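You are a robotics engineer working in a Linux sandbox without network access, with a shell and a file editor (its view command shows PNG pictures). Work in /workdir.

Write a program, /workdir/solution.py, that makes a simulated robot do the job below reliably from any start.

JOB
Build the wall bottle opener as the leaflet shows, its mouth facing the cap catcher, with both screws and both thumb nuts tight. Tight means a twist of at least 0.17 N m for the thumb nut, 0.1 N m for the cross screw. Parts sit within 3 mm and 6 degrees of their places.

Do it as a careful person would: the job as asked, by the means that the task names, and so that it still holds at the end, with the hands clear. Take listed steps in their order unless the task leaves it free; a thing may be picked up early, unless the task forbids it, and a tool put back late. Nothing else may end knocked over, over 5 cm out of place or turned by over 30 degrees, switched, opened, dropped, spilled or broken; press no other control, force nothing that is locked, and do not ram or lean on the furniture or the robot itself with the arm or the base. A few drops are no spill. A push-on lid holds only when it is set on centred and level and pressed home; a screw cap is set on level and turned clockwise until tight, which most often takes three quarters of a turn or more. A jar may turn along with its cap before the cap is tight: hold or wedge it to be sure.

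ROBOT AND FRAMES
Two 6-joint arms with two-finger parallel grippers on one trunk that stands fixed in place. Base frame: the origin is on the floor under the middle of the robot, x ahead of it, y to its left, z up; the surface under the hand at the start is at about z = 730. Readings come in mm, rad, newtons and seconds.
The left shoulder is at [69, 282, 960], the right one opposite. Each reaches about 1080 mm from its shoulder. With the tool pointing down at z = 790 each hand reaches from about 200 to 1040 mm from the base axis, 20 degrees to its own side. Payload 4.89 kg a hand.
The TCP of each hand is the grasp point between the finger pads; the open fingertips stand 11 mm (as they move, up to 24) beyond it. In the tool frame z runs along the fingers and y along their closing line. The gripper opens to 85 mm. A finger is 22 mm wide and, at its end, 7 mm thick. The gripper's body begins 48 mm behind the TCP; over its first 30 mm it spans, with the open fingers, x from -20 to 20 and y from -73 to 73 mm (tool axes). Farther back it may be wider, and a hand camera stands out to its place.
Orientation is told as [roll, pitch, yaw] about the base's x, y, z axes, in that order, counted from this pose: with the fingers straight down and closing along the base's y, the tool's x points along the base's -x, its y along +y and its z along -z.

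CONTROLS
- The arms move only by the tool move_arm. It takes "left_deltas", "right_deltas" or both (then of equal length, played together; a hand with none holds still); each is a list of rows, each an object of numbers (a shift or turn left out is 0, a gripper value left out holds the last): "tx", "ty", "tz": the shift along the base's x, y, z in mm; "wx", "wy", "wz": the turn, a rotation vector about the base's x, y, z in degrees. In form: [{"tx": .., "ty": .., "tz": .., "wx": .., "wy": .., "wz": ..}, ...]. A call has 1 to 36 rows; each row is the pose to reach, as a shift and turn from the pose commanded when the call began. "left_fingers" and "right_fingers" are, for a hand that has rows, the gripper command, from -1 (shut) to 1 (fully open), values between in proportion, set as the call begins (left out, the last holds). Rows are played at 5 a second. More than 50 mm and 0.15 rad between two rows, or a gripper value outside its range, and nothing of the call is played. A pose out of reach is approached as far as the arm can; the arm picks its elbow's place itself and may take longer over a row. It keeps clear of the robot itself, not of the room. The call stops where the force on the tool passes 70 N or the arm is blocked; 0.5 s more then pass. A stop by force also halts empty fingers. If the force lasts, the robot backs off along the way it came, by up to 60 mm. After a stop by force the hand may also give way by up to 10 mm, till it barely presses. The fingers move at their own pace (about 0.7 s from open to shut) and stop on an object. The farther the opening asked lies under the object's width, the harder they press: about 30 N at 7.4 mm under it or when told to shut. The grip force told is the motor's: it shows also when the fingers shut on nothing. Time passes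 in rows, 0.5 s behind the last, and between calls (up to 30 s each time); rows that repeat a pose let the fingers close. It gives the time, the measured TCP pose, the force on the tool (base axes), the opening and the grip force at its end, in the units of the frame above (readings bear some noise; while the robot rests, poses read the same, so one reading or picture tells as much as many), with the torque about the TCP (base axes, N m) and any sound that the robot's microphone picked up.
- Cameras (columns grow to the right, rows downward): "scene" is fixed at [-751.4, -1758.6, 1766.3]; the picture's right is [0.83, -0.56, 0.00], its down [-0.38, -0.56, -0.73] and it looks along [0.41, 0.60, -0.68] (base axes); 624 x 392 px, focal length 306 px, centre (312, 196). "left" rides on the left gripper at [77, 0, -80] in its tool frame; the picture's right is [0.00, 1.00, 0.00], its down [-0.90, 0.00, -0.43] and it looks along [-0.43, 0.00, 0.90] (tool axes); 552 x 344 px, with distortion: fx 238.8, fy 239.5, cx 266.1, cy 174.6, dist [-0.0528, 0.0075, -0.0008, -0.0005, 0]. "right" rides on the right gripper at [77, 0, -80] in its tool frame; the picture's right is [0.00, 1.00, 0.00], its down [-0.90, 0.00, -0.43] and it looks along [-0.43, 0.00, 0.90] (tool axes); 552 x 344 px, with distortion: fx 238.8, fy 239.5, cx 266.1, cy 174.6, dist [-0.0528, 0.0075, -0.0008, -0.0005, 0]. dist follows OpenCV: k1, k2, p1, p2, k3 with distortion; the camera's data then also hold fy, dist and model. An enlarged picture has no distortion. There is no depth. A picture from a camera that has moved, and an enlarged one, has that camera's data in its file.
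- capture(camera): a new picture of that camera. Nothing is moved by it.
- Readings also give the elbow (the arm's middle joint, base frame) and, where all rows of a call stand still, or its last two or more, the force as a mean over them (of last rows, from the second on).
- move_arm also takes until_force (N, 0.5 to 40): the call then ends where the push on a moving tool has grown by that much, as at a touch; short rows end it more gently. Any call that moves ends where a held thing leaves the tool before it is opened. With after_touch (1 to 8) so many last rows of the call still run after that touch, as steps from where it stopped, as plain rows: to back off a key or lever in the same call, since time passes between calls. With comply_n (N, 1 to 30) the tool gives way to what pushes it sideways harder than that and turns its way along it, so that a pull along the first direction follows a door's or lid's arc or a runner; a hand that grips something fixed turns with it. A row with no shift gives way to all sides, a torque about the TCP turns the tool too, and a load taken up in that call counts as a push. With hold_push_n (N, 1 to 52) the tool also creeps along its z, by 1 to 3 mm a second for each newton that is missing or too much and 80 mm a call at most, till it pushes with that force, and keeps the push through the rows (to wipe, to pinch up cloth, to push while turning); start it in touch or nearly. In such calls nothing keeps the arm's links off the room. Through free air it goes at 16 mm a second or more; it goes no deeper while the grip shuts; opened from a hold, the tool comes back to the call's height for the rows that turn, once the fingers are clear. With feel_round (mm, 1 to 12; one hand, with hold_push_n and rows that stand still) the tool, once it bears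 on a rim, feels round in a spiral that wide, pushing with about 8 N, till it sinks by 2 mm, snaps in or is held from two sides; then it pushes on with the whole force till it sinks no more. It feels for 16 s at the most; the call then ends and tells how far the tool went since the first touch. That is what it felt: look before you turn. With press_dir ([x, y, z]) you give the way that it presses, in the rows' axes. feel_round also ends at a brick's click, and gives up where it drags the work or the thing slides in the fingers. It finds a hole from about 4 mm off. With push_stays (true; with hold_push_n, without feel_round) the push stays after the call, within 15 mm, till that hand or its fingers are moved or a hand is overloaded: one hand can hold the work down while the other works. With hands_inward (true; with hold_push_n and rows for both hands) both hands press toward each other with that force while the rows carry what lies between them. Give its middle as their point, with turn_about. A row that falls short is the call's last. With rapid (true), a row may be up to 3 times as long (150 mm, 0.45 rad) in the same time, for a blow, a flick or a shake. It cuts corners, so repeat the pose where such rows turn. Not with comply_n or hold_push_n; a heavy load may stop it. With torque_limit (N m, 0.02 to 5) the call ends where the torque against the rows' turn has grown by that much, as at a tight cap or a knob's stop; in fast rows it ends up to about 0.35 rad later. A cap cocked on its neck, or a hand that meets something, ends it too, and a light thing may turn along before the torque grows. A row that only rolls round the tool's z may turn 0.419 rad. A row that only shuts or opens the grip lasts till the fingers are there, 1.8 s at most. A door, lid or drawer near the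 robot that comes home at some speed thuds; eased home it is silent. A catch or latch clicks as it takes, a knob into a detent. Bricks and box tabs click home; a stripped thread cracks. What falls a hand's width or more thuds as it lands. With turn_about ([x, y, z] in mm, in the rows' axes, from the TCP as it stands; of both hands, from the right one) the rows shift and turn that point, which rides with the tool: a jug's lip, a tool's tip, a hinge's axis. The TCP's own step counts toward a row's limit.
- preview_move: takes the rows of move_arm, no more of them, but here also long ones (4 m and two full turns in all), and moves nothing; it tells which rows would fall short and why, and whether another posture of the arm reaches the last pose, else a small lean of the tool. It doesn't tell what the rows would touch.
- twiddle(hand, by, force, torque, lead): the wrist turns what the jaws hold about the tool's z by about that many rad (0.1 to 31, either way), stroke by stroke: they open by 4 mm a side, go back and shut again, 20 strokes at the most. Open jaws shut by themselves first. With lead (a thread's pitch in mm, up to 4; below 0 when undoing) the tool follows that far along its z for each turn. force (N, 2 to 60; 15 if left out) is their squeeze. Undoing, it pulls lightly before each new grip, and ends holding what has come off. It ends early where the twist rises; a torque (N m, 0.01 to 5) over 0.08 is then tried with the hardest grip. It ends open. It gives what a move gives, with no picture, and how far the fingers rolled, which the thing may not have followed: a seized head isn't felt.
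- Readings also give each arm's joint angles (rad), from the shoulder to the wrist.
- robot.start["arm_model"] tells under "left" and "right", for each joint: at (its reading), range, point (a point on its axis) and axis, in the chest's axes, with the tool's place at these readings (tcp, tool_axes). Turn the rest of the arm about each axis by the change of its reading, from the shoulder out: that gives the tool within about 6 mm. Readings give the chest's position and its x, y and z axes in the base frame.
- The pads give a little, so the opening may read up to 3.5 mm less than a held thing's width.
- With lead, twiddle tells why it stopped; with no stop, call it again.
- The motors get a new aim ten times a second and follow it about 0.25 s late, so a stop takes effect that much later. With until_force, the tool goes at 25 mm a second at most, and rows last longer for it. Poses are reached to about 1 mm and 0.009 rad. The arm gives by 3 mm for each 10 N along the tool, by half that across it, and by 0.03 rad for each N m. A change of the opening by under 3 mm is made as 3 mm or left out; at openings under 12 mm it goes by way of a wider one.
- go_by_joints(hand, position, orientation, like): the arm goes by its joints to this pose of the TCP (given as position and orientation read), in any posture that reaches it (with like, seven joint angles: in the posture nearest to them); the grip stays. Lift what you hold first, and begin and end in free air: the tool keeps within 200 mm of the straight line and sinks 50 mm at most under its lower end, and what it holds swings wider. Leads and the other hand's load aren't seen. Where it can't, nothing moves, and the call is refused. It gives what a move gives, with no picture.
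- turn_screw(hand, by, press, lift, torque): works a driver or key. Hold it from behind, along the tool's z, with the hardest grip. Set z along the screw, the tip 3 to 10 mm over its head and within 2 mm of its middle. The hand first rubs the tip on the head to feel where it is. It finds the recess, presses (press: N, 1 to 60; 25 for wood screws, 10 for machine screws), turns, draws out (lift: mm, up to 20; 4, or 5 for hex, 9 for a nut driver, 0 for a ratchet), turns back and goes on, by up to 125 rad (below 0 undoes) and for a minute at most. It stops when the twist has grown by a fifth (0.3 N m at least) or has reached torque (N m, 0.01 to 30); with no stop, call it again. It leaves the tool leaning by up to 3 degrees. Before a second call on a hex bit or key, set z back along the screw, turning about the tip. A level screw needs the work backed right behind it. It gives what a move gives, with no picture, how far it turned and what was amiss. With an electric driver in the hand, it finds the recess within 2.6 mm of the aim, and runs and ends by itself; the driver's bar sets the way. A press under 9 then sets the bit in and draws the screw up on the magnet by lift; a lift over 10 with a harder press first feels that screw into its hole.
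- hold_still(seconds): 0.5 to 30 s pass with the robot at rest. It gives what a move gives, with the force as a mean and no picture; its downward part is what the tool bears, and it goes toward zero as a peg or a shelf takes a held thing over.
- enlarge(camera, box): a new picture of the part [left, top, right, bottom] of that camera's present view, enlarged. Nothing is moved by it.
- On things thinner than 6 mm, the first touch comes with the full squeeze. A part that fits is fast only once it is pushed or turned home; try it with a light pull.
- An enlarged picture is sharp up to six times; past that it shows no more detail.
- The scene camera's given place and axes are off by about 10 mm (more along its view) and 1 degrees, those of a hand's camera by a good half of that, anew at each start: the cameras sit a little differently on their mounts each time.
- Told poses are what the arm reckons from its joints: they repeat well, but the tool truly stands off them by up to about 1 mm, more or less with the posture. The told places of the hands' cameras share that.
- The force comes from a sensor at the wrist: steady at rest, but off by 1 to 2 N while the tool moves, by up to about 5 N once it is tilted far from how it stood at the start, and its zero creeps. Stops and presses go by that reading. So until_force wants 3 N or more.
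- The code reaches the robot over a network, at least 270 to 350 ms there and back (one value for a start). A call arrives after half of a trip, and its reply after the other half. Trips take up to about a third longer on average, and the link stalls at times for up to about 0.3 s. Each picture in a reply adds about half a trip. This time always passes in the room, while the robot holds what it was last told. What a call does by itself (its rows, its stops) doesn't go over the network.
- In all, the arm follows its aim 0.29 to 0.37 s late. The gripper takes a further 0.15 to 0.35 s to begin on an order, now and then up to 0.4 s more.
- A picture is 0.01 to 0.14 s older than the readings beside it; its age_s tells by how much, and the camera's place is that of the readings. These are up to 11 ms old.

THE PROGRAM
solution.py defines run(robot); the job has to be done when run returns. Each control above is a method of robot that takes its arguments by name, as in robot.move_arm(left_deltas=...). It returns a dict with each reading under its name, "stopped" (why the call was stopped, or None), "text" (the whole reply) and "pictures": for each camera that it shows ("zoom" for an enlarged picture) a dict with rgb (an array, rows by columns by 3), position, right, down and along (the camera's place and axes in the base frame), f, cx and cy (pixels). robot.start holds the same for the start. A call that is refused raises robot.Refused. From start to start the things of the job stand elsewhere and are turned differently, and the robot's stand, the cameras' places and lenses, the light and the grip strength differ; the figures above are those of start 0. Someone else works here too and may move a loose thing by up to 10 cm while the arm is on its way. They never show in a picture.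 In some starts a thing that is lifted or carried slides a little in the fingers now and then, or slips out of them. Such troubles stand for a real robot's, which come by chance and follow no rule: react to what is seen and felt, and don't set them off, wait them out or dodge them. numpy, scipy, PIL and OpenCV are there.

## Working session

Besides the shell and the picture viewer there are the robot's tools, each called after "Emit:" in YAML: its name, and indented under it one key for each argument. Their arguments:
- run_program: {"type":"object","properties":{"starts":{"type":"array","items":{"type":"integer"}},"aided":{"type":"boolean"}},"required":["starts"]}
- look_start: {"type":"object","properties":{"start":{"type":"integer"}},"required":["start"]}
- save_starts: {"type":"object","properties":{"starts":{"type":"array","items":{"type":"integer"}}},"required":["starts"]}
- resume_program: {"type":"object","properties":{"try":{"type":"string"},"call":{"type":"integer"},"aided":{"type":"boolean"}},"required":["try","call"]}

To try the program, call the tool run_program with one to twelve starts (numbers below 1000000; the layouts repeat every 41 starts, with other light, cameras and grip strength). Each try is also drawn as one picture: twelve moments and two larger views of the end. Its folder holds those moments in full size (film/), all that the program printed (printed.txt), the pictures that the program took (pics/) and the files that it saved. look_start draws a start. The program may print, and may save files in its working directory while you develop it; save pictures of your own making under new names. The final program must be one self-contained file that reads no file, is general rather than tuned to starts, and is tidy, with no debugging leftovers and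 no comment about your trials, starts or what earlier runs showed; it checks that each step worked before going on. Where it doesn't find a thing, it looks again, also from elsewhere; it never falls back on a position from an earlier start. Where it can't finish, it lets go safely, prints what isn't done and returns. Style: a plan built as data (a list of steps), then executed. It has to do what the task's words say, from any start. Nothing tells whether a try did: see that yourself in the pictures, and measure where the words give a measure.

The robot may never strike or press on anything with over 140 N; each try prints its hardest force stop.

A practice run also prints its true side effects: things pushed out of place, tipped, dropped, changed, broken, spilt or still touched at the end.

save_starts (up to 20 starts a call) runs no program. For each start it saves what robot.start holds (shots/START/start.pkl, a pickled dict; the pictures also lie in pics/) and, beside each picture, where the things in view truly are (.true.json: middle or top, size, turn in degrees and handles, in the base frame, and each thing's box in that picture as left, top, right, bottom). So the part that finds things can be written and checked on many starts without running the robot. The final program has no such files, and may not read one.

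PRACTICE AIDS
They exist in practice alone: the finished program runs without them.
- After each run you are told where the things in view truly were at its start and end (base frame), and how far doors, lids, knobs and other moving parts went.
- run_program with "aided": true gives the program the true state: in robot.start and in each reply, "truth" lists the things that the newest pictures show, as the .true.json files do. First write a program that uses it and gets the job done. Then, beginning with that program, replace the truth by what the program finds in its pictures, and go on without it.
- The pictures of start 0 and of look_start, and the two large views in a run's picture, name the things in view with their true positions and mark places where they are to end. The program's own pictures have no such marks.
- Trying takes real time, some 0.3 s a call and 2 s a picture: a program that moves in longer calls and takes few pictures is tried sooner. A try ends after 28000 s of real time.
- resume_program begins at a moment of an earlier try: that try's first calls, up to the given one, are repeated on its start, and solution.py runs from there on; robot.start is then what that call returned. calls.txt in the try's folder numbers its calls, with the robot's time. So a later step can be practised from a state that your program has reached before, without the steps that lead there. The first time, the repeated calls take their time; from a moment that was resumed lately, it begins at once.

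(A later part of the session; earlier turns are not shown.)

```bash
cd /workdir && cat src/f_find.py; sed -n 1,260p src/g_bench.py
```

```text
# ---------------------------------------------------------------------------------------------------------------------
# Finding things by their colours and outlines
# ---------------------------------------------------------------------------------------------------------------------

ALIKE = {"maple": {"oak"}, "oak": {"maple"}, "steel": {"black"}}
DICE = np.random.default_rng(0)


@dataclass
class Guess:
    """A pose, the net area in the right colour that it covers, what share of its outline that is, which of the kind's rests
    it is, if any, and the pictures that show it."""
    pose: np.ndarray
    area: float
    fill: float
    rest: int
    views: list


class Search:
    """What some pictures say for and against a kind of thing, apart from the things that are known to be there."""

    def __init__(self, kind, views, known):
        self.kind, self.views, self.known = kind, views, known
        materials = {coat.material for coat in kind.coats}
        materials = materials.union(*[ALIKE.get(material, ()) for material in materials])
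        alike = [thing for thing in known if thing.kind is not RACK and materials & {coat.material for coat in thing.kind.coats}
                 or thing.kind is LEAFLET or thing.kind is RACK and "walnut" in materials]
        self.maps = {}
        for view in views:
            blind = view.outline([box for thing in alike for box in thing.boxes], 5 if kind is SCREW else 2)
            blind |= view.outline([(view.tool, box) for box in view.finger_boxes], 1)
            seen = (~blind).astype(np.float32)
            boxes = [box for thing in known for box in thing.boxes]
            doubt, covered = np.where(view.outline(boxes), np.float32(-0.25), np.float32(-1)), view.outline(boxes, -2)
            self.maps[view] = [np.dstack([np.maximum(2 * view.share(coat.material, covered) - 1, doubt) * seen, seen])
                               for coat in kind.coats]

    def patches(self, relief, low, high):
        """Parts of a stretch of the table that show the kind's colour, each as points on what lies there."""
        step = np.clip(self.kind.radius / 8, 1.5, 5)
        x, y = np.mgrid[low[0]:high[0]:step, low[1]:high[1]:step]
        floor = np.dstack([x, y, relief.at(np.dstack([x, y]))])
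        height = np.median(apply(self.kind.lying(turn(self.kind.rests[0]), 0, 0, 0), self.kind.coats[0].points)[:, 2])
        total = sum((sample(self.maps[view][0], view.project(floor + Z * height)) for view in self.views), 0 * floor[..., :2])
        shows = (total[..., 0] > -0.2 * total[..., 1]) & (total[..., 1] > 0.5)
        labels, _ = ndimage.label(ndimage.binary_opening(shows, np.ones((2, 2))))
        sizes = np.bincount(labels.ravel())[1:]
        least = 0.02 * np.linalg.norm(self.kind.coats[0].areas, axis=1).sum() / step ** 2
        return [floor[labels == i + 1] for i in np.argsort(-sizes)[:12] if sizes[i] > least]

    def likeness(self, poses, views):
        """For each pose, the area of the right colour less that of a wrong one, and the area that is seen."""
        total = np.zeros((len(poses), 2))
        for i, coat in enumerate(self.kind.coats):
            points, areas = carried(poses, coat.points), coat.areas @ np.swapaxes(poses[:, :3, :3], 1, 2)
            for view in views:
                facing = np.maximum(dot(unit(view.eye - points), areas), 0)
                total += (facing[..., None] * sample(self.maps[view][i], view.project(points))).sum(1)
        return total.T / len(views)

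    def cover(self, T, views):
        """The same for one pose, but pixel by pixel, and as that area and its share of the outline."""
        total, foot = np.zeros(2), np.r_[apply(T, self.kind.middle)[:2], TABLE]
        for view in views:
            inside = view.outline([(T @ frame, box) for frame, box in self.kind.bulk])
            total += np.max([layer[inside] for layer in self.maps[view]], axis=0).sum(0) / view.scale(foot) ** 2
        return total[0] / len(views), total[0] / max(total[1], 1)

    def climb(self, poses, views, spread):
        """Moves each pose by ever smaller random steps to where it covers the most of its colour."""
        for shrink in 0.75 ** np.arange(10):
            steps = DICE.normal(size=(len(poses), 16, 6)) * spread * shrink * (DICE.random((len(poses), 16, 6)) < 0.6)
            steps[:, 0] = 0
            trials = np.repeat(poses[:, None], 16, 1)
            middles = trials[..., :3, :3] @ self.kind.middle + trials[..., :3, 3]
            trials[..., :3, :3] = turn(steps[..., 3:].reshape(-1, 3)).reshape(-1, 16, 3, 3) @ trials[..., :3, :3]
            trials[..., :3, 3] = middles + steps[..., :3] - trials[..., :3, :3] @ self.kind.middle
            scores = self.likeness(trials.reshape(-1, 4, 4), views)[0].reshape(-1, 16)
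            poses = trials[np.arange(len(poses)), scores.argmax(1)]
        return poses

    def seeds(self, patch, rest, views):
        """The best few of many poses in one rest that are strewn over a patch, each turned another way."""
        kind = self.kind
        yaws = [0] if kind.spins(rest) else (-3, 0, 3) if kind is LEAFLET else range(0, 360, 15)
        poses = np.array([kind.lying(turn(Z * yaw) @ turn(rest), 0, 0, 0) for yaw in yaws])[np.arange(480) % len(yaws)]
        poses[:, :2, 3] = -poses[:, :2, :3] @ kind.coats[0].points.mean(0)
        poses[:, :3, 3] += patch[DICE.integers(len(patch), size=len(poses))]
        poses, chosen = poses[np.argsort(-self.likeness(poses, views)[0])], []
        while len(poses) and len(chosen) < 3:
            chosen.append(poses[0])
            for twin in kind.twins[:1] if kind.turned else kind.twins:
                poses = poses[dot(poses[:, :3, :3], (chosen[-1] @ twin)[:3, :3]).sum(1) < 2.5]
        return chosen

    def guesses(self, relief, low, high, loose):
        """For each patch in a stretch of the table, the poses that would explain it; the best come first. A loose thing
        may also lean on others."""
        found, radius = [], self.kind.radius
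        spread = vec(radius / 5, radius / 5, 0, 0, 0, 2 if self.kind is LEAFLET else 10)
        for patch in self.patches(relief, low, high):
            probes, centre = patch[None, ::len(patch) // 50 + 1] + Z * 5, patch.mean(0)
            shown = {view: sample(self.maps[view][0], view.project(probes))[0, :, 1].mean() for view in self.views}
            views = sorted((view for view in shown if shown[view] > 0.1), key=lambda v: -shown[v] ** 2 * v.scale(centre))[:4]
            if views:
                rests, poses = zip(*[(i, T) for i, rest in enumerate(self.kind.rests) for T in self.seeds(patch, rest, views)])
                guesses = [Guess(T, *self.cover(T, views), rest, views) for rest, T in zip(rests, self.climb(np.array(poses), views, spread))]
                if loose:
                    poses = np.array([guess.pose for guess in sorted(guesses, key=lambda guess: -guess.area)[:6]])
                    poses = self.climb(poses, views, spread + vec(0, 0, radius / 8, 12, 12, 0))
                    guesses += [Guess(T, *self.cover(T, views), None, views) for T in poses]
                found.append(sorted(guesses, key=lambda guess: -guess.area))
        return sorted(found, key=lambda guesses: -guesses[0].area)


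# ---------------------------------------------------------------------------------------------------------------------
# The bench: where things are, and how the hands move over them, look at them, take them and put them down
# ---------------------------------------------------------------------------------------------------------------------

WORK_AREA = vec(380, -540), vec(1180, 540)
OVERVIEW = [(540, 380, 0), (720, 380, 0), (840, 380, 14), (820, 130, 14), (720, 130, 0), (540, 130, 0)]
MEETING = vec(580, 0, 940)


@dataclass
class Load:
    thing: Thing
    grip: Grip
    held: np.ndarray


def level(T):
    """The same pose of a turned thing, spun about its axis till its y is level."""
    axis = T[:3, 2]
    y = unit(np.cross(Z, axis)) if abs(axis[2]) < 0.9999 else unit(np.cross(axis, X))
    return pose(T[:3, 3], np.column_stack([np.cross(y, axis), y, axis]))


def spun(kind, T, angle):
    """A pose turned about the vertical through the thing's middle."""
    middle = apply(T, kind.middle)
    return pose(middle, turn(Z * angle)) @ pose(-middle) @ T


def nearest_twin(kind, T, goal):
    """The pose that is the same as the goal for this kind and takes the least turn from a pose."""
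    if kind.turned:
        return pose(goal[:3, 3], swing(T[:3, 2], goal[:3, 2]) @ T[:3, :3])
    return min((goal @ twin for twin in kind.twins), key=lambda twin: gap(twin, T)[1])


def sits_at(kind, T, goal):
    """Whether no corner of a thing is far beside, above or below where it belongs."""
    off = apply(T, kind.corners) - apply(nearest_twin(kind, T, goal), kind.corners)
    return np.linalg.norm(off[:, :2], axis=1).max() < (4.5 if kind.turned else 2.8) and np.abs(off[:, 2]).max() < 2.2


class Bench:
    def __init__(self, robot):
        self.robot = robot
        self.hands = [Hand(robot, "left"), Hand(robot, "right")]
        self.things, self.shunned, self.surveyed = [], [], False

    def all(self, kind):
        return [thing for thing in self.things if thing.kind is kind]

    @property
    def board(self):
        return self.all(BOARD)[0]

    def fitted(self, kind, place):
        return next((t for t in self.all(kind) if t.place is not None and np.allclose(t.place[:2, 3], place[:2, 3])), None)

    def holder(self, kind):
        return next((hand for hand in self.hands if hand.load and hand.load.thing.kind is kind), None)

    def other(self, hand):
        return self.hands[hand is self.hands[0]]

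    def update(self):
        """What is fitted goes with the board, and what is held with its hand."""
        for thing in self.things:
            if thing.place is not None:
                thing.pose = self.board.pose @ thing.place
        for hand in self.hands:
            if hand.load:
                hand.load.thing.pose = hand.pose @ hand.load.held

    def standing(self, *without):
        """What is known to stand on the table."""
        self.update()
        without += tuple(hand.load.thing for hand in self.hands if hand.load)
        return [thing for thing in self.things if thing not in without and not thing.lost
                and not (thing.place is not None and self.board in without)]

    def relief(self, *without):
        return Relief(self.standing(*without))

    # Moving about

    def lift_for(self, hand, poses, relief, opening, cruise=36.0):
        """How much higher than each pose the hand and its load have to be to pass over everything that is known, and at
        a cruising height over the table."""
        poses = np.array(poses)
        spans = sorted((hand.opening, hand.opening if opening is None else opening))
        room = relief.room(hand, poses, *spans, margin=8) - 12
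        lowest = poses[:, 2, 3] + 24 * poses[:, 2, 2] - 11
        if hand.load:
            points = carried(poses @ hand.load.held, hand.load.thing.kind.skin)
            room = np.minimum(room, relief.above(points, 8) - 12)
            lowest = np.minimum(lowest, points[..., 2].min(1))
        return -np.minimum(room, lowest - TABLE - cruise)

    def travel(self, hand, goal, opening=None):
        """Goes to a pose while the other hand waits aside."""
        self.park(self.other(hand))
        self.cross(hand, goal, opening)

    def park(self, hand):
        rest = pose((400, 600 * hand.sign, 1000), tool_axes())
        if gap(hand.aim, rest)[0] > 10:
            self.cross(hand, rest)

    def cross(self, hand, goal, opening=None):
        """Goes up, across and down to a pose, if need be by way of a point nearer to the shoulder."""
        relief, start = self.relief(), hand.aim
        middle = (start[:3, 3] + goal[:3, 3]) / 2
        toward_base = unit((hand.base - middle) * vec(1, 1, 0))
        detours = [middle + toward_base * distance + Z * 40 for distance in (0, 100, 200, -100)]
        for via in [[]] + [[pose(p, tool_axes(hand.heading(p)))] for p in detours]:
            stages = [start] + via + [goal]
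            line = np.array([start] + [T for a, b in zip(stages, stages[1:]) for T in hand.between(a, b, 9, 2)])
            away = np.min([np.linalg.norm(line[:, :2, 3] - end[:2, 3], axis=1) for end in (start, goal)], axis=0)
            lift = self.lift_for(hand, line, relief, opening, np.clip(away - 10, 36, 100))
            floor = ndimage.maximum_filter1d((line[:, 2, 3] + lift) * (lift > 0), 9)
            floor = np.minimum(np.maximum.accumulate(floor), np.maximum.accumulate(floor[::-1])[::-1])
            line = shifted(line, np.outer(np.maximum(floor - line[:, 2, 3], 0), Z))
            if hand.reaches(line, -3).all():
                break
        else:
            raise Setback(f"the {hand.side} hand has no way there")
        corners = [line[0], *line[4:-1:4], line[-1]]
        across = [T for a, b in zip(corners, corners[1:]) for T in hand.between(a, b, 48, 8.2)]
        rise = hand.between(start, line[0], 20) + [line[0]] if gap(start, line[0])[0] > 1 else []
        sink = [line[-1]] * 2 + hand.between(line[-1], goal, 20) if gap(goal, line[-1])[0] > 1 else []
        if rise and opening is not None:
            hand.follow(rise)
            rise = []
        hand.follow(rise + across + sink, opening)

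    # Looking

    def fit(self, thing, views, slack, reaches=(5, 3, 2, 1, 0.7), start=None, about=None, lens_slack=(0,) * 6):
        """Fits a thing to pictures, leaving out what other things hide. The slack counts about the base's axes through
        the thing's middle, unless a frame is given."""
        self.update()
        start = thing.pose if start is None else start
        middle = apply(start, thing.kind.middle)
        near = [other for other in self.things if other is not thing and other.kind is not LEAFLET and not other.lost
                and np.linalg.norm(other.middle - middle) < other.kind.radius + thing.kind.radius + 80]
        for view in views:
            view.screens = [(T, [box]) for other in near for T, box in other.boxes]
            view.screens += [(hand.pose, finger_boxes(hand.opening, 3)) for hand in self.hands
                             if hand.load and hand.load.thing is thing and hand is not view.hand]
        about = pose(middle) if about is None else about
        result = fit(views, thing.kind.shape, start, slack, reaches, about, lens_slack)
        DEV.fit(thing, views, start, result)  # DEV
        return result

    def overview(self):
        """Pictures of the whole table."""
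        views = []
        for hand in (hand for hand in self.hands if not hand.load):
            for x, y, lean in OVERVIEW:
                self.travel(hand, pose((x, y * hand.sign, 1060), tool_axes(0, lean)), MAX_OPENING)
                views.append(hand.look())
            if hand.table_colour is None:
                near = [views[-6], views[-5], views[-2], views[-1]]
                hand.table_colour = np.median([view.colours[::4, ::4] for view in near], axis=(0, 1, 2))
        return views

    def vantages(self, hand, point, span, relief):
        """Tool poses from which the camera sees a point, the best first."""
        heading, found = hand.heading(point), []
        for yaw, lean, offset, extra in itertools.product(range(-135, 136, 45), (0, 15, 30, 42), (25, -20), (0, 45, 100)):
            R = tool_axes(heading + yaw, lean, heading)
            T = pose(point - R @ vec(offset, 0, 65 + 0.35 * span + extra), R)
            found.append((lean / 20 + abs(yaw) / 150 + extra / 40 + (offset < 0) / 2, T))
        poses = np.array([T for _, T in sorted(found, key=lambda pair: pair[0])])
        poses = poses[hand.reaches(poses, 5)]
        poses = poses[relief.room(hand, poses, 85, 85, margin=8) > 12]
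        return sorted(poses, key=lambda T: not relief.shows(point, apply(T, CAMERA_MOUNT[:3, 3])))

    def look_at(self, point, span, thing=None):
        """Two pictures, from two sides, of a place or of a thing that is thought to be there."""
        relief = self.relief(thing)
        point = np.r_[point[:2], max(point[2], relief.at(point) + 2)]
        for hand in sorted((hand for hand in self.hands if not hand.load), key=lambda h: np.linalg.norm(point - h.base)):
            poses = self.vantages(hand, point, span, relief)
            sights = [apply(T, CAMERA_MOUNT[:3, 3]) - point for T in poses]
            if len(poses) > 1:
                views = []
                for T in (next((T for T, s in zip(poses, sights) if angle_between(s, sights[0]) > 24), poses[-1]), poses[0]):
                    self.travel(hand, T, MAX_OPENING)
                    views.append(hand.look(point, span))
                return views
        return []

    def sightings(self, thing, views, area=WORK_AREA):
        """Rough poses at which pictures from afar seem to show a thing, the likeliest first."""
        known = self.standing(thing)
        return [guesses for guesses in Search(thing.kind, views, known).guesses(Relief(known), *area, loose=False)
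                if guesses[0].fill > 0.1]

    def spot(self, thing, views):
        """Finds roughly where a thing lies in pictures of the whole table, or else counts it as lost."""
        sightings = self.sightings(thing, views)
        if sightings:
            guesses = [guess for guess in sightings[0] if guess.area >= 0.75 * sightings[0][0].area]
            guesses = [guess for guess in guesses if guess.rest == min(other.rest for other in guesses)]
            fits = [self.fit(thing, guess.views, (8, 8, 0, 0, 0, 6), (8, 5, 3, 2, 1.5, 1), guess.pose) for guess in guesses]
            best, guess = max(zip(fits, guesses), key=lambda pair: pair[0].support + pair[1].area / guesses[0].area)
            thing.pose = guess.pose if thing.kind is SCREW else best.pose
        thing.lost = not sightings

    def whereabouts(self, thing):
        """Where a thing may be: where it was, round about there, or anywhere on the table."""
        kind, last = thing.kind, thing.middle
        if not thing.lost:
            yield thing.pose
        thing.lost, reach = True, 200 + kind.radius
        views = self.look_at(np.r_[last[:2], TABLE], 300 + kind.radius)
        yield from (guesses[0].pose for guesses in self.sightings(thing, views, (last[:2] - reach, last[:2] + reach))[:3])
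        yield from (guesses[0].pose for guesses in self.sightings(thing, self.overview())[:6])

    def inspect(self, thing, hints=()):
        """Finds just how a loose thing lies. Hints are further poses in which it may be."""
        tried = []
        for T in self.whereabouts(thing):
            middle = apply(T, thing.kind.middle)
            if sum(np.linalg.norm(middle - p) < 8 for p in tried) < 2:
                tried.append(middle)
                if self.recognise(thing, T, hints):
                    return
        raise Setback(f"the {thing.kind.name} is not to be found")

    def recognise(self, thing, rough, hints):
        """Looks closely at a thing that is thought to lie at a rough pose, and tells whether it is there."""
        kind, middle = thing.kind, apply(rough, thing.kind.middle)
        views = self.look_at(middle, 2 * kind.radius + 40, thing)
        if not views:
            return False
        known = self.standing(thing)
        for other in known:
            if other.place is None and np.linalg.norm(other.middle - middle) < other.kind.radius + kind.radius + 25:
                seen = self.fit(other, views, (1.5, 1.5, 0, 0, 0, 1), (3, 2, 1, 0.7))
                other.pose = seen.pose if seen.support > 0.5 and seen.count > 30 else other.pose
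        search, reach = Search(kind, views, self.standing(thing)), kind.radius + 15
        guesses = sum(search.guesses(Relief(known), middle[:2] - reach, middle[:2] + reach, loose=kind is not BOARD)[:2], [])
        most = max([guess.area for guess in guesses] + [1])
        guesses = [guess for guess in guesses if guess.area > 0.6 * most]
        starts = [(T, True) for T in (rough, *hints) if np.linalg.norm(apply(T, kind.middle) - middle) < reach]
        for resting, count in ((True, 9), (False, 3)):
            starts += [(guess.pose, resting) for guess in guesses if (guess.rest is not None) == resting][:count]
        reaches = np.clip(kind.radius / 5, 2.5, 6) * vec(1, 0.7, 0.45, 0.3, 0.2) + 0.15

        def judge(start, resting):
            seen = self.fit(thing, views, (4, 4, 0.5, 0, 0, 15) if resting else (4, 4, 4, 10, 10, 15), reaches, start)
            T = shifted(seen.pose, Z * resting * (start[2, 3] - seen.pose[2, 3]))
            area, fill = search.cover(T, views)
            sunk = T[2, 3] + kind.lowest(T[:3, :3]) < TABLE - 2.5
            return seen.support + 0.5 * min(area / most, 1.2) + 0.07 * resting - sunk, seen.support, fill, T, resting
```

```bash
cd /workdir && sed -n 260,520p src/g_bench.py
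```

```text
        found = [judge(*start) for start in starts]
        *_, T, resting = max(found, key=lambda entry: entry[0])
        found.append(judge(spun(kind, T, 180), resting))
        _, support, fill, T, _ = max(found, key=lambda entry: entry[0])
        DEV.recognised(self, thing, views, found, starts)  # DEV
        if support < 0.35 or fill < 0.1:
            return False
        thing.pose, thing.lost = level(T) if kind.turned else T, False
        return True

    def calibrate(self, hand, first):
        """Finds how the camera sits on its hand, from pictures of the board from several sides, and how far the hand
        stands off from the table's height or from where the first hand has seen the board."""
        board = self.board
        middle = board.middle * vec(1, 1, 0) + Z * (TABLE + 150)
        while not hand.reaches(pose(middle + Z * 90, tool_axes(hand.heading(middle))), 10):
            middle += 10 * unit((hand.base - middle) * vec(1, 1, 0))
        heading, views, results = hand.heading(middle), [], []
        for lift, yaw, lean in ((90, 0, 0), (0, -110, 0), (0, 0, 22), (0, 110, 0)):
            T = pose(middle + Z * lift - 2 * lean * along(heading), tool_axes(heading + yaw, lean, heading))
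            self.travel(hand, T, MAX_OPENING)
            views.append(hand.look(apply(board.pose, Z * BOARD_TOP), 270))
        for shift in (0 * Z, 10 * Z, -10 * Z, 6 * X, -6 * X, 6 * Y, -6 * Y):
            for yaw in (0, 180) if first else (0,):
                for view in views:
                    view.frame = view.tool @ CAMERA_MOUNT @ pose(shift)
                seen = self.fit(board, views, (6, 6, 1.5, 0, 0, 5), (10, 8, 6, 4, 3, 2, 2, 1.5, 1, 0.7, 0.7),
                                board.pose @ flat(0, 0, 0, yaw), lens_slack=(6, 6, 9, 0.7, 0.7, 0.7))
                results.append((seen.support, seen.pose, inv(views[0].tool @ CAMERA_MOUNT) @ views[0].frame))
            support, T, lens_error = max(results, key=lambda result: result[0])
            if support > 0.88:
                break
        offset = Z * (T[2, 3] - TABLE) if first else T[:3, 3] - board.pose[:3, 3]
        DEV.log("lens", hand.side, support, len(results), lens_error[:3, 3], rotvec_of(lens_error[:3, :3]), offset)  # DEV
        if support < 0.6 or np.linalg.norm(offset) > 6:
            raise Setback("the board is not where it was seen")
        hand.lens_error, hand.offset = lens_error, hand.offset + offset
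        hand.pose, hand.aim, board.pose = shifted(hand.pose, -offset), shifted(hand.aim, -offset), shifted(T, -offset)

    # Taking and putting down

    def free_spots(self, kind, count=2):
        """Places on the table that both hands reach and that have the most room round them."""
        room = cv2.distanceTransform((self.relief().heights <= TABLE).astype(np.uint8), cv2.DIST_L2, 3)
        spots = [(room[tuple((vec(x, y) - MAP_CORNER).astype(int))], vec(x, y))
                 for x in range(500, 801, 20) for y in range(-340, 341, 20)]
        chosen = []
        for _, p in sorted(spots, key=lambda s: 0.1 * np.linalg.norm(s[1] - (600, 0)) - min(s[0], kind.radius + 100)):
            if len(chosen) < count and all(np.linalg.norm(p - q) > 160 for q in chosen):
                chosen.append(p)
        return chosen

    def stops(self, kind):
        """Poses in which a thing can be let go on the table, each with the pose in which it then lies."""
        stops = []
        for spot in self.free_spots(kind):
            for tilt, rest in [(rest, rest) for rest in kind.rests] + [(tilt, kind.rests[0]) for tilt in kind.topples]:
                for heading in [0] if kind.spins(tilt) else range(0, 360, 45):
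                    T = kind.lying(turn(Z * heading) @ turn(tilt), *spot)
                    stops.append((T, T if tilt is rest else kind.lying(turn(Z * heading) @ turn(rest), *spot)))
        relief = self.relief()
        return [stop for stop in stops if relief.at(apply(stop[0], kind.skin), 8).max() <= TABLE] or stops

    def take(self, hand, thing, grip, tool):
        """Picks a thing up with the tool at this pose, after a last look at it from just above."""
        kind, relief, way = thing.kind, self.relief(thing), way_in(tool)
        heights = np.arange(25, 200, 3)
        height = heights[np.argmax(self.lift_for(hand, shifted(tool, -np.outer(heights, way)), self.relief(), MAX_OPENING) <= 0)]
        self.travel(hand, shifted(tool, -way * height), MAX_OPENING)
        seen = self.fit(thing, [hand.look(thing.middle, 2 * kind.radius + 16)], (3, 3, 0.2, 0, 0, 5), (4, 2.5, 1.5, 1, 0.6))
        DEV.seen("last look", thing, seen)  # DEV
        self.shunned.append(tool)
        if seen.count > 15 and seen.support < 0.3 or np.linalg.norm(apply(seen.pose, kind.middle) - thing.middle) > 5:
            raise Setback(f"the {kind.name} is not where it was seen")
        change = shifted(seen.pose, Z * (thing.pose[2, 3] - seen.pose[2, 3])) @ inv(thing.pose)
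        thing.pose, tool = change @ thing.pose, change @ tool
        opening = next((grip.width + spare for spare in (14, 10)
                        if relief.room(hand, tool[None], grip.width, grip.width + spare, margin=3)[0] > 0), grip.width + 6)
        hand.follow([shifted(tool, -way * height)] * 4, opening)
        hand.settle(shifted(tool, -way * (height - 10)))
        if hand.feel(way * (way @ (tool[:3, 3] - hand.pose[:3, 3])), force=5, step=5):
            if way @ (tool[:3, 3] - hand.pose[:3, 3]) > 3:
                raise Setback(f"the fingers met something above the {kind.name}")
            hand.move(shifted(hand.aim, -way))
        self.grasp(hand, thing, grip)
        self.shunned.pop()
        thing.home = thing.pose if thing.home is None else thing.home
        hand.move(shifted(hand.aim, Z * 25), step=10)
        self.check_load(hand)

    def grasp(self, hand, thing, grip):
        """Shuts the fingers, which centre the thing between them."""
        before = hand.opening
        hand.fingers(0)
        DEV.log("grasp", thing.kind.name, hand.side, "opening", hand.opening, "of", grip.width, "force", hand.force)  # DEV
        if abs(hand.opening + 0.5 - grip.width) > min(3.2, grip.width / 3):
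            hand.fingers(before)
            raise Setback(f"the fingers missed the {thing.kind.name}")
        held = inv(hand.pose) @ thing.pose
        ideal = min((inv(twin @ grip.tool) for twin in thing.kind.twins), key=lambda T: gap(T, held)[1])
        pinched = apply(inv(ideal), vec(0, 0, fingertip(grip.width) - 6))
        R = swing(held[:3, :3] @ ideal[1, :3], Y) @ held[:3, :3]
        hand.load = Load(thing, grip, pose(apply(held, pinched) * vec(1, 0, 1) - R @ pinched, R))
        thing.place = None

    def check_load(self, hand):
        """Makes sure that the hand still has its load, and finds how it sits in the fingers, where it may have slid."""
        load = hand.load
        kind = load.thing.kind
        if hand.opening < 2:
            hand.lose()
        if hand.opening < load.grip.width - 4.5:
            raise Setback(f"the {kind.name} has twisted in the fingers")
        self.update()
        views = [hand.look(load.thing.middle, 2 * kind.radius + 10)]
        if kind is DRIVER and load.grip in DRIVER_BUTT:
            views.append(hand.look(load.thing.pose[:3, 3] + 15 * load.thing.pose[:3, 2], 60))
        pads = hand.pose @ pose(Z * (fingertip(load.grip.width) - 6))
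        seen = self.fit(load.thing, views, (0.5, 0.5, 0.3, 0.5, 1, 0.5), (1, 0.7, 0.5, 0.5), about=pads)
        slides = [(0, 0, 0, 0)] + [(*(2 * along(a)), angle) for a in (0, 90, 180, 270) for angle in (-8, 8)]
        for x, z, _, angle in slides + [(0, 0, 0, angle) for angle in (-18, 18, -30, 30)]:
            start = pads @ pose((x, 0, z), turn(Y * angle)) @ inv(pads) @ load.thing.pose
            other = self.fit(load.thing, views, (2, 0.5, 2, 0.7, 4, 0.7), (3, 2, 1.5, 1, 0.6, 0.5), start, pads)
            seen = other if other.support > seen.support + (0.15 if angle else 0.08) and other.count > 0.7 * seen.count else seen
            if seen.support > 0.55:
                break
        before = load.held  # DEV
        load.held = inv(hand.pose) @ seen.pose
        DEV.loaded(hand, seen, before)  # DEV
        self.update()

    def face(self, hand, poses, hardness=1.0):
        """Chooses the pose to which the load is best brought in its present grip, and the way round; None if there is none."""
        load, relief = hand.load, self.relief()
        grip = Grip(inv(load.held), load.grip.width, 0, True)
        options = [(*holds(relief, hand, T, load.thing.kind, [grip], hardness, leeway=2), T) for T in poses]
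        costs, tools, T = min(options, key=lambda option: option[0][0])
        if np.isinf(costs[0]):
            return None
        load.held = inv(tools[0]) @ T
        return T

    def let_go(self, hand, spare=8.0):
        load, hand.load = hand.load, None
        load.thing.pose = hand.pose @ load.held
        hand.fingers(load.grip.width + spare)
        hand.move(shifted(hand.aim, -35 * way_in(hand.aim)), step=12)

    def lay(self, hand, wanted=None):
        """Puts the load down on the table: at the pose that is wanted if it can, or else wherever it can."""
        kind = hand.load.thing.kind
        T = None if wanted is None else self.face(hand, [wanted])
        T = self.face(hand, [T for T, _ in self.stops(kind)]) if T is None else T
        if T is None:
            T = kind.lying(tool_axes(hand.heading(MEETING)) @ hand.load.held[:3, :3], *self.free_spots(kind)[0])
        self.travel(hand, shifted(T @ inv(hand.load.held), Z * 24))
        hand.feel(-Z * 29, force=3.5, step=4)
        self.let_go(hand)

    def shove(self, thing, anchors, distance, hands=None):
        """Draws a thing nearer, by one of some points on it, with the fingertips behind it."""
        reliefs = self.relief(), self.relief(thing)
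        (cost, start, shift), hand = min(((rake(*reliefs, hand, thing, anchor, distance), hand) for anchor in anchors
                                          for hand in hands or self.hands), key=lambda option: option[0][0])
        if np.isinf(cost):
            raise Setback(f"there is no way to take the {thing.kind.name}")
        DEV.log("shove", thing.kind.name, hand.side, cost, start[:3, 3], shift)  # DEV
        thing.home = thing.pose if thing.home is None else thing.home
        self.travel(hand, shifted(start, Z * 40), 0)
        if hand.feel(-Z * 40, force=4, step=5):
            hand.move(shifted(hand.aim, Z * 1.5))
        hand.feel(shift, force=14, step=5)
        thing.pose = shifted(thing.pose, (hand.pose[:3, 3] - start[:3, 3] - 5 * unit(shift)) * vec(1, 1, 0))
        hand.move(shifted(hand.aim, -4 * unit(shift)))
        hand.move(shifted(hand.aim, Z * 40), step=12)

    def fetch(self, thing, finish, goals=()):
        """Takes a thing up in a grip that suits its job, laying it down on the way if need be, and tells with which hand.
        Finish gives the job's costs for a relief. If the thing turns out to be at one of the goals, it is left there."""
        kind = thing.kind
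        for _ in range(7):
            self.inspect(thing, goals)
            if any(sits_at(kind, thing.pose, goal) for goal in goals):
                return None
            relief, stops = self.relief(thing), self.stops(kind)
            leg = next_leg(relief, self.hands, thing, finish(relief), stops, self.shunned)
            blocker = self.blocker(thing, leg is None)
            DEV.leg(thing, leg, blocker)  # DEV
            if blocker:
                self.move_aside(blocker)
            elif leg is None:
                axis = np.eye(3)[np.ptp(kind.corners, axis=0).argmax()]
                self.shove(thing, apply(thing.pose, kind.middle + np.outer((0, -0.7, 0.7), axis) * kind.radius), 40)
            else:
                self.take(leg.hand, thing, leg.grip, leg.tool)
                if leg.stop is None:
                    return leg.hand
                self.lay(leg.hand, leg.stop)
        raise Setback(f"the {kind.name} would not come into a good grip")

    def blocker(self, thing, stuck):
        """A loose part that lies on a thing or, if the hands are stuck, one that keeps them from it."""
        top = Relief([thing])
        loose = [other for other in self.standing(thing) if other.kind.grips and other.place is None]
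        for other in loose:
            if other.middle[2] > top.at(other.middle) > TABLE + 1:
                return other
        for other in loose if stuck else ():
            if (np.linalg.norm(other.middle - thing.middle) < other.kind.radius + thing.kind.radius + 60 and self.can_take(other)
                    and self.can_take(thing, other) and not self.can_take(thing)):
                return other
        return None

    def can_take(self, thing, *without):
        return np.isfinite(hold_costs(self.relief(thing, *without), self.hands, thing.pose, thing.kind)[0]).any()

    def move_aside(self, thing):
        spot = thing.kind.lying(turn(thing.kind.rests[0]), *self.free_spots(thing.kind)[0])
        self.lay(self.fetch(thing, lambda relief: hold_costs(relief, self.hands, spot, thing.kind)[0]), spot)

    def hand_over(self, giver, grips):
        """Passes a load in mid air to the other hand, in one of some grips, with the hands leaning toward each other."""
        taker, load = self.other(giver), giver.load
        thing, options = load.thing, []
        for grip, on_thing in ((grip, twin @ grip.tool) for grip in grips for twin in thing.kind.twins):
            facing = load.held @ on_thing
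            down, across = unit(Z + facing[:3, 2]), unit(facing[:3, 2] - Z)
            R = np.column_stack([giver.sign * Y, -Z, -giver.sign * X]) @ np.array([across, down, np.cross(across, down)])
            giving = pose(MEETING, R)
            taking = giving @ facing
            if giver.reaches(giving) and taker.reaches(taking) and abs(facing[2, 2]) < 0.35:
                options.append((max(abs(giver.roll(giving)), abs(taker.roll(taking))), giving, grip, on_thing))
        if not options:
            raise Setback(f"the hands cannot pass the {thing.kind.name}")
        _, giving, grip, on_thing = min(options, key=lambda option: option[0])
        self.travel(giver, giving)
        self.check_load(giver)
        back = pose(-Z * 85)
        self.cross(taker, thing.pose @ on_thing @ back, MAX_OPENING)
        try:
            taker.move(thing.pose @ on_thing @ pose(-Z * 20), step=15)
            view = taker.look(thing.middle, 1.5 * thing.kind.radius)
            seen = self.fit(thing, [view], (1.5, 1.5, 1, 0.7, 0.7, 0), (4, 3, 2, 1, 0.7), about=thing.pose @ pose(thing.kind.middle))
            DEV.seen("hand-over", thing, seen)  # DEV
            taking = (seen.pose if seen.support > 0.3 else thing.pose) @ on_thing
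            taker.move(taking, grip.width + 20, step=6)
            thing.pose = taking @ inv(on_thing)
            self.grasp(taker, thing, grip)
            giver.load = None
        finally:
            idle = taker if giver.load else giver
            idle.fingers(MAX_OPENING)
            idle.move(idle.aim @ back, step=20)
            self.park(idle)
        return taker
```

```bash
cd /workdir && cat src/h_jobs.py src/i_run.py
```

```text
# ---------------------------------------------------------------------------------------------------------------------
# The jobs
# ---------------------------------------------------------------------------------------------------------------------

SCREW_TORQUE, NUT_TORQUE = 0.18, 0.25
SCREW_TRAVEL, NUT_TRAVEL = 6.2, STUD_TOP - SLAT_TOP


@dataclass
class Recess:
    """An opening that a part's foot has to enter: the height of its rim over the part's place, the foot's half sizes, the
    tilts that put one corner ahead along x and y, the height at which the part counts as in, and the corners that may lead."""
    rim: float
    half: tuple
    tilts: tuple
    inside: float = 0.0
    corners: tuple = ((1, 1), (1, -1), (-1, 1), (-1, -1))


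@dataclass(eq=False)
class Step:
    """What to do and how to tell that it is done. For a part: its place in the board's frame, the recesses that it
    enters, and how far above its place it may stand till it is screwed down. The work can go on without a step that is
    not vital."""
    text: str
    do: object
    done: object
    kind: Kind = None
    place: np.ndarray = None
    recesses: tuple = ()
    travel: float = 0.0
    vital: bool = True

    def goals(self, bench):
        return [shifted(bench.board.pose @ self.place, Z * h) for h in np.linspace(self.travel, 0, 4 if self.travel else 1)]


def survey(bench, _):
    """Finds the board, sets both cameras right by it, and then finds everything else."""
    def add(kind, needed=True):
        thing = Thing(kind, pose(MEETING), lost=True)
        bench.spot(thing, views)
        if needed or not thing.lost:
            bench.things.append(thing)
        return thing

    bench.things = []
    views = bench.overview()
    if add(BOARD).lost:
        raise Setback("the backboard is not to be seen")
    add(LEAFLET, needed=False)
    for hand in bench.hands[::-1]:
        bench.calibrate(hand, first=hand is bench.hands[-1])
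    for view in views:
        view.mount()
    bench.things = [bench.board]
    add(LEAFLET, needed=False)
    rack = add(RACK, needed=False)
    for kind in (SIDE, SIDE, BOTTOM) if rack.lost else ():
        add(kind)
    if not rack.lost:
        bench.things += panels_in(bench, rack, views)
    for kind in (NUT_BOARD, SCREW_BLOCK):
        add(kind, needed=False)
    for kind in (OPENER, SLAT, SLAT, DRIVER, NUT, NUT, SCREW, SCREW):
        add(kind)
    bench.surveyed = True
    DEV.surveyed(bench)  # DEV


def panels_in(bench, rack, views):
    """The three panels in their rack; the bottom is the one that best fits the smaller outline."""
    slots = [rack.pose @ pose((x, 0, RACK_FLOOR)) for x in (-RACK_PITCH, 0, RACK_PITCH)]
    fits = [[bench.fit(Thing(kind, T), views, (2, 2, 0, 0, 0, 2)) for kind in (SIDE, BOTTOM)] for T in slots]
    odd = np.argmax([bottom.support - side.support for side, bottom in fits])
    return [Thing(BOTTOM, bottom.pose) if i == odd else Thing(SIDE, side.pose) for i, (side, bottom) in enumerate(fits)]


def driving_pose(hand, tip):
    """The tool's pose with the driver upright and its tip at a point."""
    return pose(tip + Z * DRIVER_BUTT[0].tool[2, 3], tool_axes(hand.heading(tip)))


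def driving_spare(bench, hand):
    """How much reach a hand has to spare with the driver over the screws."""
    poses = np.array([driving_pose(hand, apply(bench.board.pose, (POCKET_X, y, 50))) for y in both(SCREW_Y)])
    return next((spare for spare in range(40, -100, -2) if hand.reaches(poses, spare).all()), -100)


def draw_board_near(bench, point, distance):
    """Draws a point of the board toward the hand that is nearer to it."""
    bench.inspect(bench.board)
    hand = min(bench.hands, key=lambda hand: np.linalg.norm(apply(bench.board.pose, point) - hand.base))
    bench.shove(bench.board, apply(bench.board.pose, [point + X * x for x in (0, -25, 25, -50, 50)]), distance, [hand])
    bench.inspect(bench.board)


def see_board(bench, views):
    seen = bench.fit(bench.board, views, (5, 5, 0.3, 0, 0, 3))
    DEV.seen("board", bench.board, seen)  # DEV
    if seen.support > 0.45:
        bench.board.pose = seen.pose
    return seen.support > 0.45


def sight(bench, hand, place, T):
    """Brings the load to a pose over its place, and there finds the board and the load afresh."""
    for _ in range(4):
        tool = bench.board.pose @ place @ T @ inv(hand.load.held)
        there = gap(tool, hand.aim)[0] < 75
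        if there:
            hand.move(tool, step=12 if gap(tool, hand.aim)[0] > 30 else 6)
        else:
            bench.travel(hand, shifted(tool, Z * np.clip(STUD_TOP + 12 - (place @ T)[2, 3], 15, 62)))
        if not see_board(bench, [hand.look(apply(bench.board.pose, place[:3, 3]), 200)]):
            bench.inspect(bench.board)
        elif there:
            return bench.check_load(hand)
        else:
            bench.check_load(hand)
    raise Setback("the board is not where it was seen")


def aim_at(bench, hand, place, rim):
    sight(bench, hand, place, pose(Z * (rim + 10)))
    hand.settle(bench.board.pose @ place @ pose(Z * (rim + 4)) @ inv(hand.load.held))


def over(bench, hand, place):
    """The load's pose, counted from its place."""
    return inv(bench.board.pose @ place) @ hand.pose @ hand.load.held


def back_off(bench, hand, place, height):
    hand.move(shifted(hand.pose, Z * max(height - over(bench, hand, place)[2, 3], 3)), step=6)


def corner_first(bench, hand, place, recess, choice):
    """Lowers one corner of the load into a recess, pushes it sideways into the recess's corner and levels the load."""
    margin, dipped = 1.8, recess.rim - 1.8

    def tilted(signs, share, outward, height):
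        corner = vec(*(signs * recess.half), 0)
        R = turn(share * vec(-signs[1] * recess.tilts[1], signs[0] * recess.tilts[0], 0))
        return pose(corner + vec(*(outward * signs * np.sign(recess.tilts)), height), R) @ pose(-corner)

    def tools(*poses):
        return np.array([bench.board.pose @ place @ T @ inv(hand.load.held) for T in poses])

    def ease_of(signs):
        ends = tools(tilted(signs, 1, 0, recess.rim + 30), tilted(signs, 1, 0, dipped))
        room = bench.relief().room(hand, ends, hand.opening, hand.opening).min()
        return 100 * (hand.reaches(ends).all() and room > 1) + 10 * hand.reaches(ends, 20).all() - ends[0, 2, 2] + min(room, 10) / 10

    corners = sorted(vec(*recess.corners), key=ease_of, reverse=True)
    corners = corners[:1] + [signs for signs in corners[1:] if ease_of(signs) > 100]
    signs = corners[choice % len(corners)]
    sight(bench, hand, place, tilted(signs, 1, -margin, recess.rim + 9))
    path = [tilted(signs, 1, -margin, dipped + h) for h in (7, 4, 2, 0.5, 0, 0)]
    path += [tilted(signs, 1, margin * s, dipped) for s in (-0.5, 0, 0.5, 1, 1)]
    path += [tilted(signs, 1 - s, margin, dipped - s * min(recess.rim / 3, 3)) for s in np.linspace(0.125, 1, 8)]
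    path += [tilted(signs, 0, margin * s, recess.inside + h) for s, h in ((0.8, 0), (0.4, -1.5), (0, -1.5), (0, -1.5))]
    hand.play(list(tools(*path)), pressing=True, until_force=25)


def press_in(bench, hand, place, recess):
    """Gets the load into a close recess, by turns corner first and straight down, till it is seen to be in all round."""
    foot = corners_of(block(*map(both, recess.half), (0, 0)))

    def is_in():
        if over(bench, hand, place)[2, 3] < recess.inside + 3:
            bench.check_load(hand)
        highest = apply(over(bench, hand, place), foot)[:, 2].max() - recess.inside
        DEV.log("press_in", hand.load.thing.kind.name, recess.rim, attempt, "highest", highest, "at", over(bench, hand, place)[:3, 3], "force", hand.force)  # DEV
        return highest < max(2.0, (recess.rim - recess.inside) / 2)

    for attempt in range(10):
        if attempt % 2 == 0:
            corner_first(bench, hand, place, recess, attempt // 2)
        else:
            aim_at(bench, hand, place, recess.rim)
            hand.feel(-Z * (recess.rim - recess.inside + 6.5), 4, step=1.5)
        if is_in():
            return
        hand.wiggle(1.5 + 0.5 * (attempt // 2 % 3), 0.8)
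        hand.feel(-Z * (over(bench, hand, place)[2, 3] - recess.inside + 2.5), 4, step=1.5)
        if is_in():
            return
        back_off(bench, hand, place, recess.rim + 9)
    raise Setback(f"the {hand.load.thing.kind.name} would not go in")


def lower(bench, hand, place, rim, twist=0.0):
    """Lowers the load from over the rim of a hole or the top of a stud, and wiggles it till it is down."""
    for _ in range(3):
        aim_at(bench, hand, place, rim)
        for width in (1.2, 1.8, 2.4, None):
            hand.feel(-Z * (over(bench, hand, place)[2, 3] + 3.5), 4, step=2.5)
            DEV.log("lower", hand.load.thing.kind.name, "at", over(bench, hand, place)[:3, 3], "force", hand.force)  # DEV
            if over(bench, hand, place)[2, 3] < 1.8:
                return
            if width:
                hand.wiggle(width, twist)
        back_off(bench, hand, place, rim + 10)
    raise Setback(f"the {hand.load.thing.kind.name} would not go in")


def pick(bench, step):
    """Takes up a part for a step and tells with which hand; None if the part is found to be in its place."""
    put_driver_down(bench)
    kind = step.kind
    thing = min((t for t in bench.all(kind) if t.place is None), key=lambda t: (not t.lost, t.home is None, t.middle[0]))

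    def finish(relief):
        return hold_costs(relief, bench.hands, step.goals(bench)[0], kind, hardness=2)[0] + kind.unfit

    for _ in range(3):
        if np.isinf(finish(bench.relief(thing))).all():
            draw_board_near(bench, step.place[:3, 3], 18)
    goals = step.goals(bench)
    hand = bench.fetch(thing, finish, goals)
    if hand is None:
        thing.place = shifted(step.place, Z * step.travel)
    elif bench.face(hand, goals[:1], hardness=2) is None:
        raise Setback(f"the {kind.name} sits badly in the fingers")
    return hand


def confirm(bench, step, thing):
    """Looks whether a part is in its place, and tells how far above it; if it is not, the part counts as loose again."""
    last = thing.pose
    views = bench.look_at(thing.middle, 2 * thing.kind.radius + 70)
    if not views:
        raise Setback(f"no hand can look at the {thing.kind.name}")
    see_board(bench, views)
    goals, reaches = step.goals(bench), (2, 1.5, 1, 0.6) if thing.kind.turned else (4, 3, 2, 1, 0.7)
    seen = max((bench.fit(thing, views, (2, 2, 2, 4, 4, 4), reaches, T) for T in goals + [last]), key=lambda f: f.support)
    DEV.confirmed(bench, thing, seen, goals)  # DEV
    if seen.support < 0.3 or not any(sits_at(thing.kind, seen.pose, goal) for goal in goals):
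        thing.pose, thing.place = seen.pose, None
        raise Setback(f"the {thing.kind.name} is not in its place")
    return (apply(seen.pose, thing.kind.middle) - apply(goals[-1], thing.kind.middle))[2]


def leave(bench, step, hand):
    thing = hand.load.thing
    bench.let_go(hand, 7)
    thing.place = shifted(step.place, Z * step.travel)
    confirm(bench, step, thing)


def is_fitted(bench, step):
    return bench.fitted(step.kind, step.place) is not None


def is_tight(bench, step):
    return is_fitted(bench, step) and bench.fitted(step.kind, step.place).tight


def seat_part(bench, step):
    hand = pick(bench, step)
    if hand:
        for recess in step.recesses:
            press_in(bench, hand, step.place, recess)
        leave(bench, step, hand)


def lay_slat(bench, step):
    hand = pick(bench, step)
    if hand:
        lower(bench, hand, step.place, STUD_TOP - NOTCH_FLOOR, twist=1.0)
        leave(bench, step, hand)


def set_screw(bench, step):
    hand = pick(bench, step)
    if hand:
        lower(bench, hand, shifted(step.place, Z * step.travel), FLANGE + 0.5)
        leave(bench, step, hand)


def take_driver(bench):
    """Gets the driver into the fingers, from behind, of a hand that reaches the screws. The other hand gives it that way,
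    holding it by its collar."""
    if not bench.holder(DRIVER):
        for least in (8, 2, 2, None):
            spares = np.array([[driving_spare(bench, bench.other(hand))] for hand in bench.hands])
            if least and spares.max() < least:
                draw_board_near(bench, X * POCKET_X, min(18 - spares.max(), 35))
        costs = np.where(spares >= 0, np.maximum(24 - spares, 0) / 4, np.inf) + DRIVER.unfit
        bench.hand_over(bench.fetch(bench.all(DRIVER)[0], lambda _: costs), DRIVER_BUTT)
    return bench.holder(DRIVER)


def put_driver_down(bench):
    hand = bench.holder(DRIVER)
    if hand:
        home = hand.load.thing.home
        costs, _ = holds(bench.relief(), bench.other(hand), home, DRIVER, DRIVER_COLLAR)
        grips = [grip for grip, cost in zip(DRIVER_COLLAR, costs) if cost <= costs.min() + 0.3]
        bench.lay(bench.hand_over(hand, grips), home)
        bench.inspect(bench.all(DRIVER)[0])


def driver_is_back(bench, _):
    return not bench.holder(DRIVER) and all(
        driver.home is None or not driver.lost and angle_between(driver.pose[:3, 2], driver.home[:3, 2]) < 15
        and np.linalg.norm(driver.middle - apply(driver.home, DRIVER.middle)) < 25 for driver in bench.all(DRIVER))


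def return_driver(bench, step):
    driver = bench.all(DRIVER)[0]
    put_driver_down(bench)
    if not driver_is_back(bench, step):
        hand = bench.fetch(driver, lambda relief: hold_costs(relief, bench.hands, driver.home, DRIVER)[0], [driver.home])
        if hand:
            bench.lay(hand, driver.home)
            bench.inspect(driver)


def poise(bench, hand, point):
    """Brings the driver's tip to a point in the board's frame, with the tool upright."""
    def tool(lift):
        tip = apply(bench.board.pose, point + Z * lift)
        R = tool_axes(hand.heading(tip))
        return pose(tip - R @ hand.load.held[:3, 3], R)

    for _ in range(3):
        if gap(tool(14), hand.aim)[0] > 25:
            bench.travel(hand, tool(14))
        if see_board(bench, [hand.look(apply(bench.board.pose, point), 200)]):
            bench.check_load(hand)
            hand.move(tool(6), step=6)
            return hand.settle(tool(0))
        bench.inspect(bench.board)
    raise Setback("the board is not where it was seen")


def drive_screw(bench, step):
    screw, hand, idle = bench.fitted(SCREW, step.place), take_driver(bench), 0
    for _ in range(10):
        to_go = screw.place[2, 3] - step.place[2, 3]
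        poise(bench, hand, apply(step.place, Z * (SCREW_LENGTH + 8 + to_go / 3)))
        if np.hypot(*hand.load.held[:2, 3]) > 7 or idle == 3:
            break
        reply = hand.use("turn_screw", by=80, press=10, lift=4, torque=SCREW_TORQUE)
        DEV.log("turn_screw", "tip", over(bench, hand, step.place)[:3, 3], "held", hand.load.held[:3, 3], DEV.said(reply))  # DEV
        screw.tight = "twist" in (reply["stopped"] or "") and over(bench, hand, step.place)[2, 3] < SCREW_LENGTH + 3
        screw.place = shifted(step.place, Z * (0 if screw.tight else max(to_go - reply["turned"] / (2 * np.pi), 0)))
        hand.move(shifted(hand.aim, Z * 18), step=6)
        if screw.tight:
            return
        idle = idle + 1 if reply["turned"] < 2 else 0
    put_driver_down(bench)
    confirm(bench, step, screw)
    raise Setback("the screw would not go tight")


def offer_nut(bench, hand, step):
    """Sets the nut that is held on the top of its stud."""
    aim_at(bench, hand, step.place, step.travel)
    held = hand.load.held
    if np.hypot(*apply(held, NUT.middle)[:2]) > 2 or angle_between(held[:3, 2], -Z) > 5:
        raise Setback("the thumb nut sits badly in the fingers")
    hand.feel(-Z * 9, 3.5, step=2)
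    DEV.log("nut at", over(bench, hand, step.place)[:3, 3], "held", held[:3, 3], angle_between(held[:3, 2], -Z))  # DEV
    hand.load.thing.place, hand.load = shifted(step.place, Z * step.travel), None


def reach_for_nut(bench, step):
    """Brings a hand's open fingers round a nut that is on its stud."""
    nut = bench.fitted(NUT, step.place)
    place = shifted(step.place, Z * max(confirm(bench, step, nut), 0))
    costs, tools = hold_costs(bench.relief(nut), bench.hands, bench.board.pose @ place, NUT)
    h, g = np.unravel_index((costs + NUT.unfit).argmin(), costs.shape)
    hand, on_board = bench.hands[h], inv(bench.board.pose) @ tools[h, g]
    bench.travel(hand, shifted(tools[h, g], Z * 35), 40)
    see_board(bench, [hand.look(nut.middle, 200)])
    hand.settle(shifted(bench.board.pose @ on_board, Z * 16))
    hand.feel(-Z * 16)
    return hand


def fit_nut(bench, step):
    hand = None if is_fitted(bench, step) else pick(bench, step)
    if hand:
        offer_nut(bench, hand, step)
    else:
        hand = reach_for_nut(bench, step)
    for _ in range(5):
        reply = hand.use("twiddle", by=25, lead=1.0, torque=NUT_TORQUE)
        DEV.log("twiddle", hand.opening, DEV.said(reply))  # DEV
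        if reply["stopped"] or hand.opening < 25:
            break
    hand.fingers(40)
    hand.move(shifted(hand.aim, Z * 35), step=12)
    nut = bench.fitted(NUT, step.place)
    height = confirm(bench, step, nut)
    if height > 1.3 or "torque" not in (reply["stopped"] or ""):
        raise Setback("the thumb nut is not tight")
    nut.place, nut.tight = step.place, True


# ---------------------------------------------------------------------------------------------------------------------
# The plan
# ---------------------------------------------------------------------------------------------------------------------

TRIES = 8
SCREW_PLACES = [flat(POCKET_X, y, POCKET_FLOOR + FLANGE - SCREW_SHANK) for y in both(SCREW_Y)]
POCKET = Recess(BOARD_TOP - POCKET_FLOOR, (26, 40), (3, 2.5))
SIDE_GROOVE = Recess(BOARD_TOP - GROOVE_FLOOR, (5, 52), (13, 2.5))
BETWEEN_SIDES = Recess(NOTCH_FLOOR - GROOVE_FLOOR, (5, 46.5), (0, 3), inside=40)
BOTTOM_GROOVE = Recess(BOARD_TOP - GROOVE_FLOOR, (5, 46.5), (13, 0), corners=((1, 1), (1, -1)))


def pair(text, do, done, kind, places, recesses=(), travel=0.0):
    return [Step(text.format(which), do, done, kind, place, recesses, travel) for which, place in zip(("first", "second"), places)]


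PLAN = [
    Step("look over the table", survey, lambda bench, _: bench.surveyed),
    Step("seat the opener in its pocket", seat_part, is_fitted, OPENER, flat(POCKET_X, 0, POCKET_FLOOR), (POCKET,)),
    *pair("set the {} screw in its hole", set_screw, is_fitted, SCREW, SCREW_PLACES, travel=SCREW_TRAVEL),
    *pair("drive the {} screw tight", drive_screw, is_tight, SCREW, SCREW_PLACES, travel=SCREW_TRAVEL),
    Step("put the screwdriver back", return_driver, driver_is_back, vital=False),
    *pair("stand the {} side panel in its groove", seat_part, is_fitted, SIDE,
          [flat(SIDE_X, y, GROOVE_FLOOR, 90) for y in both(SIDE_Y)], (SIDE_GROOVE,)),
    Step("stand the bottom panel in its groove", seat_part, is_fitted, BOTTOM, flat(BOTTOM_X, 0, GROOVE_FLOOR),
         (BETWEEN_SIDES, BOTTOM_GROOVE)),
    *pair("lay the {} slat over its stud", lay_slat, is_fitted, SLAT, [flat(x, 0, NOTCH_FLOOR) for x in STUDS_X]),
    *pair("run the {} thumb nut tight", fit_nut, is_tight, NUT, [flat(x, 0, SLAT_TOP) for x in STUDS_X], travel=NUT_TRAVEL),
]


def free_hands(bench):
    """Lays aside what a setback has left in the hands, but for a driver that is ready for work."""
    for hand in bench.hands:
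        if hand.load and hand.load.grip not in DRIVER_BUTT:
            bench.lay(hand)


def stand_clear(bench):
    for _ in range(3):
        with suppress(Setback, bench.robot.Refused):
            free_hands(bench)
            put_driver_down(bench)
            for hand in bench.hands:
                bench.park(hand)
            return


def run(robot):
    """Always takes the first step that is not done, so that what has come undone is done again."""
    bench, tries = Bench(robot), Counter()
    while True:
        step = next((step for step in PLAN if (step.vital or tries[step] < TRIES) and not step.done(bench, step)), None)
        if step is None or tries[step] == TRIES:
            break
        tries[step] += 1
        DEV.step(bench, step)  # DEV
        try:
            free_hands(bench)
            step.do(bench, step)
        except (Setback, robot.Refused) as trouble:
            print(f"Could not {step.text}: {trouble}.")
            DEV.trouble(trouble)  # DEV
        except Exception as trouble:  # DEV
            DEV.trouble(trouble, True)  # DEV
    stand_clear(bench)
    undone = [step.text for step in PLAN if not step.done(bench, step)]
    print("Not done: " + "; ".join(undone) + "." if undone else "The bottle opener is built.")
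    DEV.end(bench)  # DEV
```

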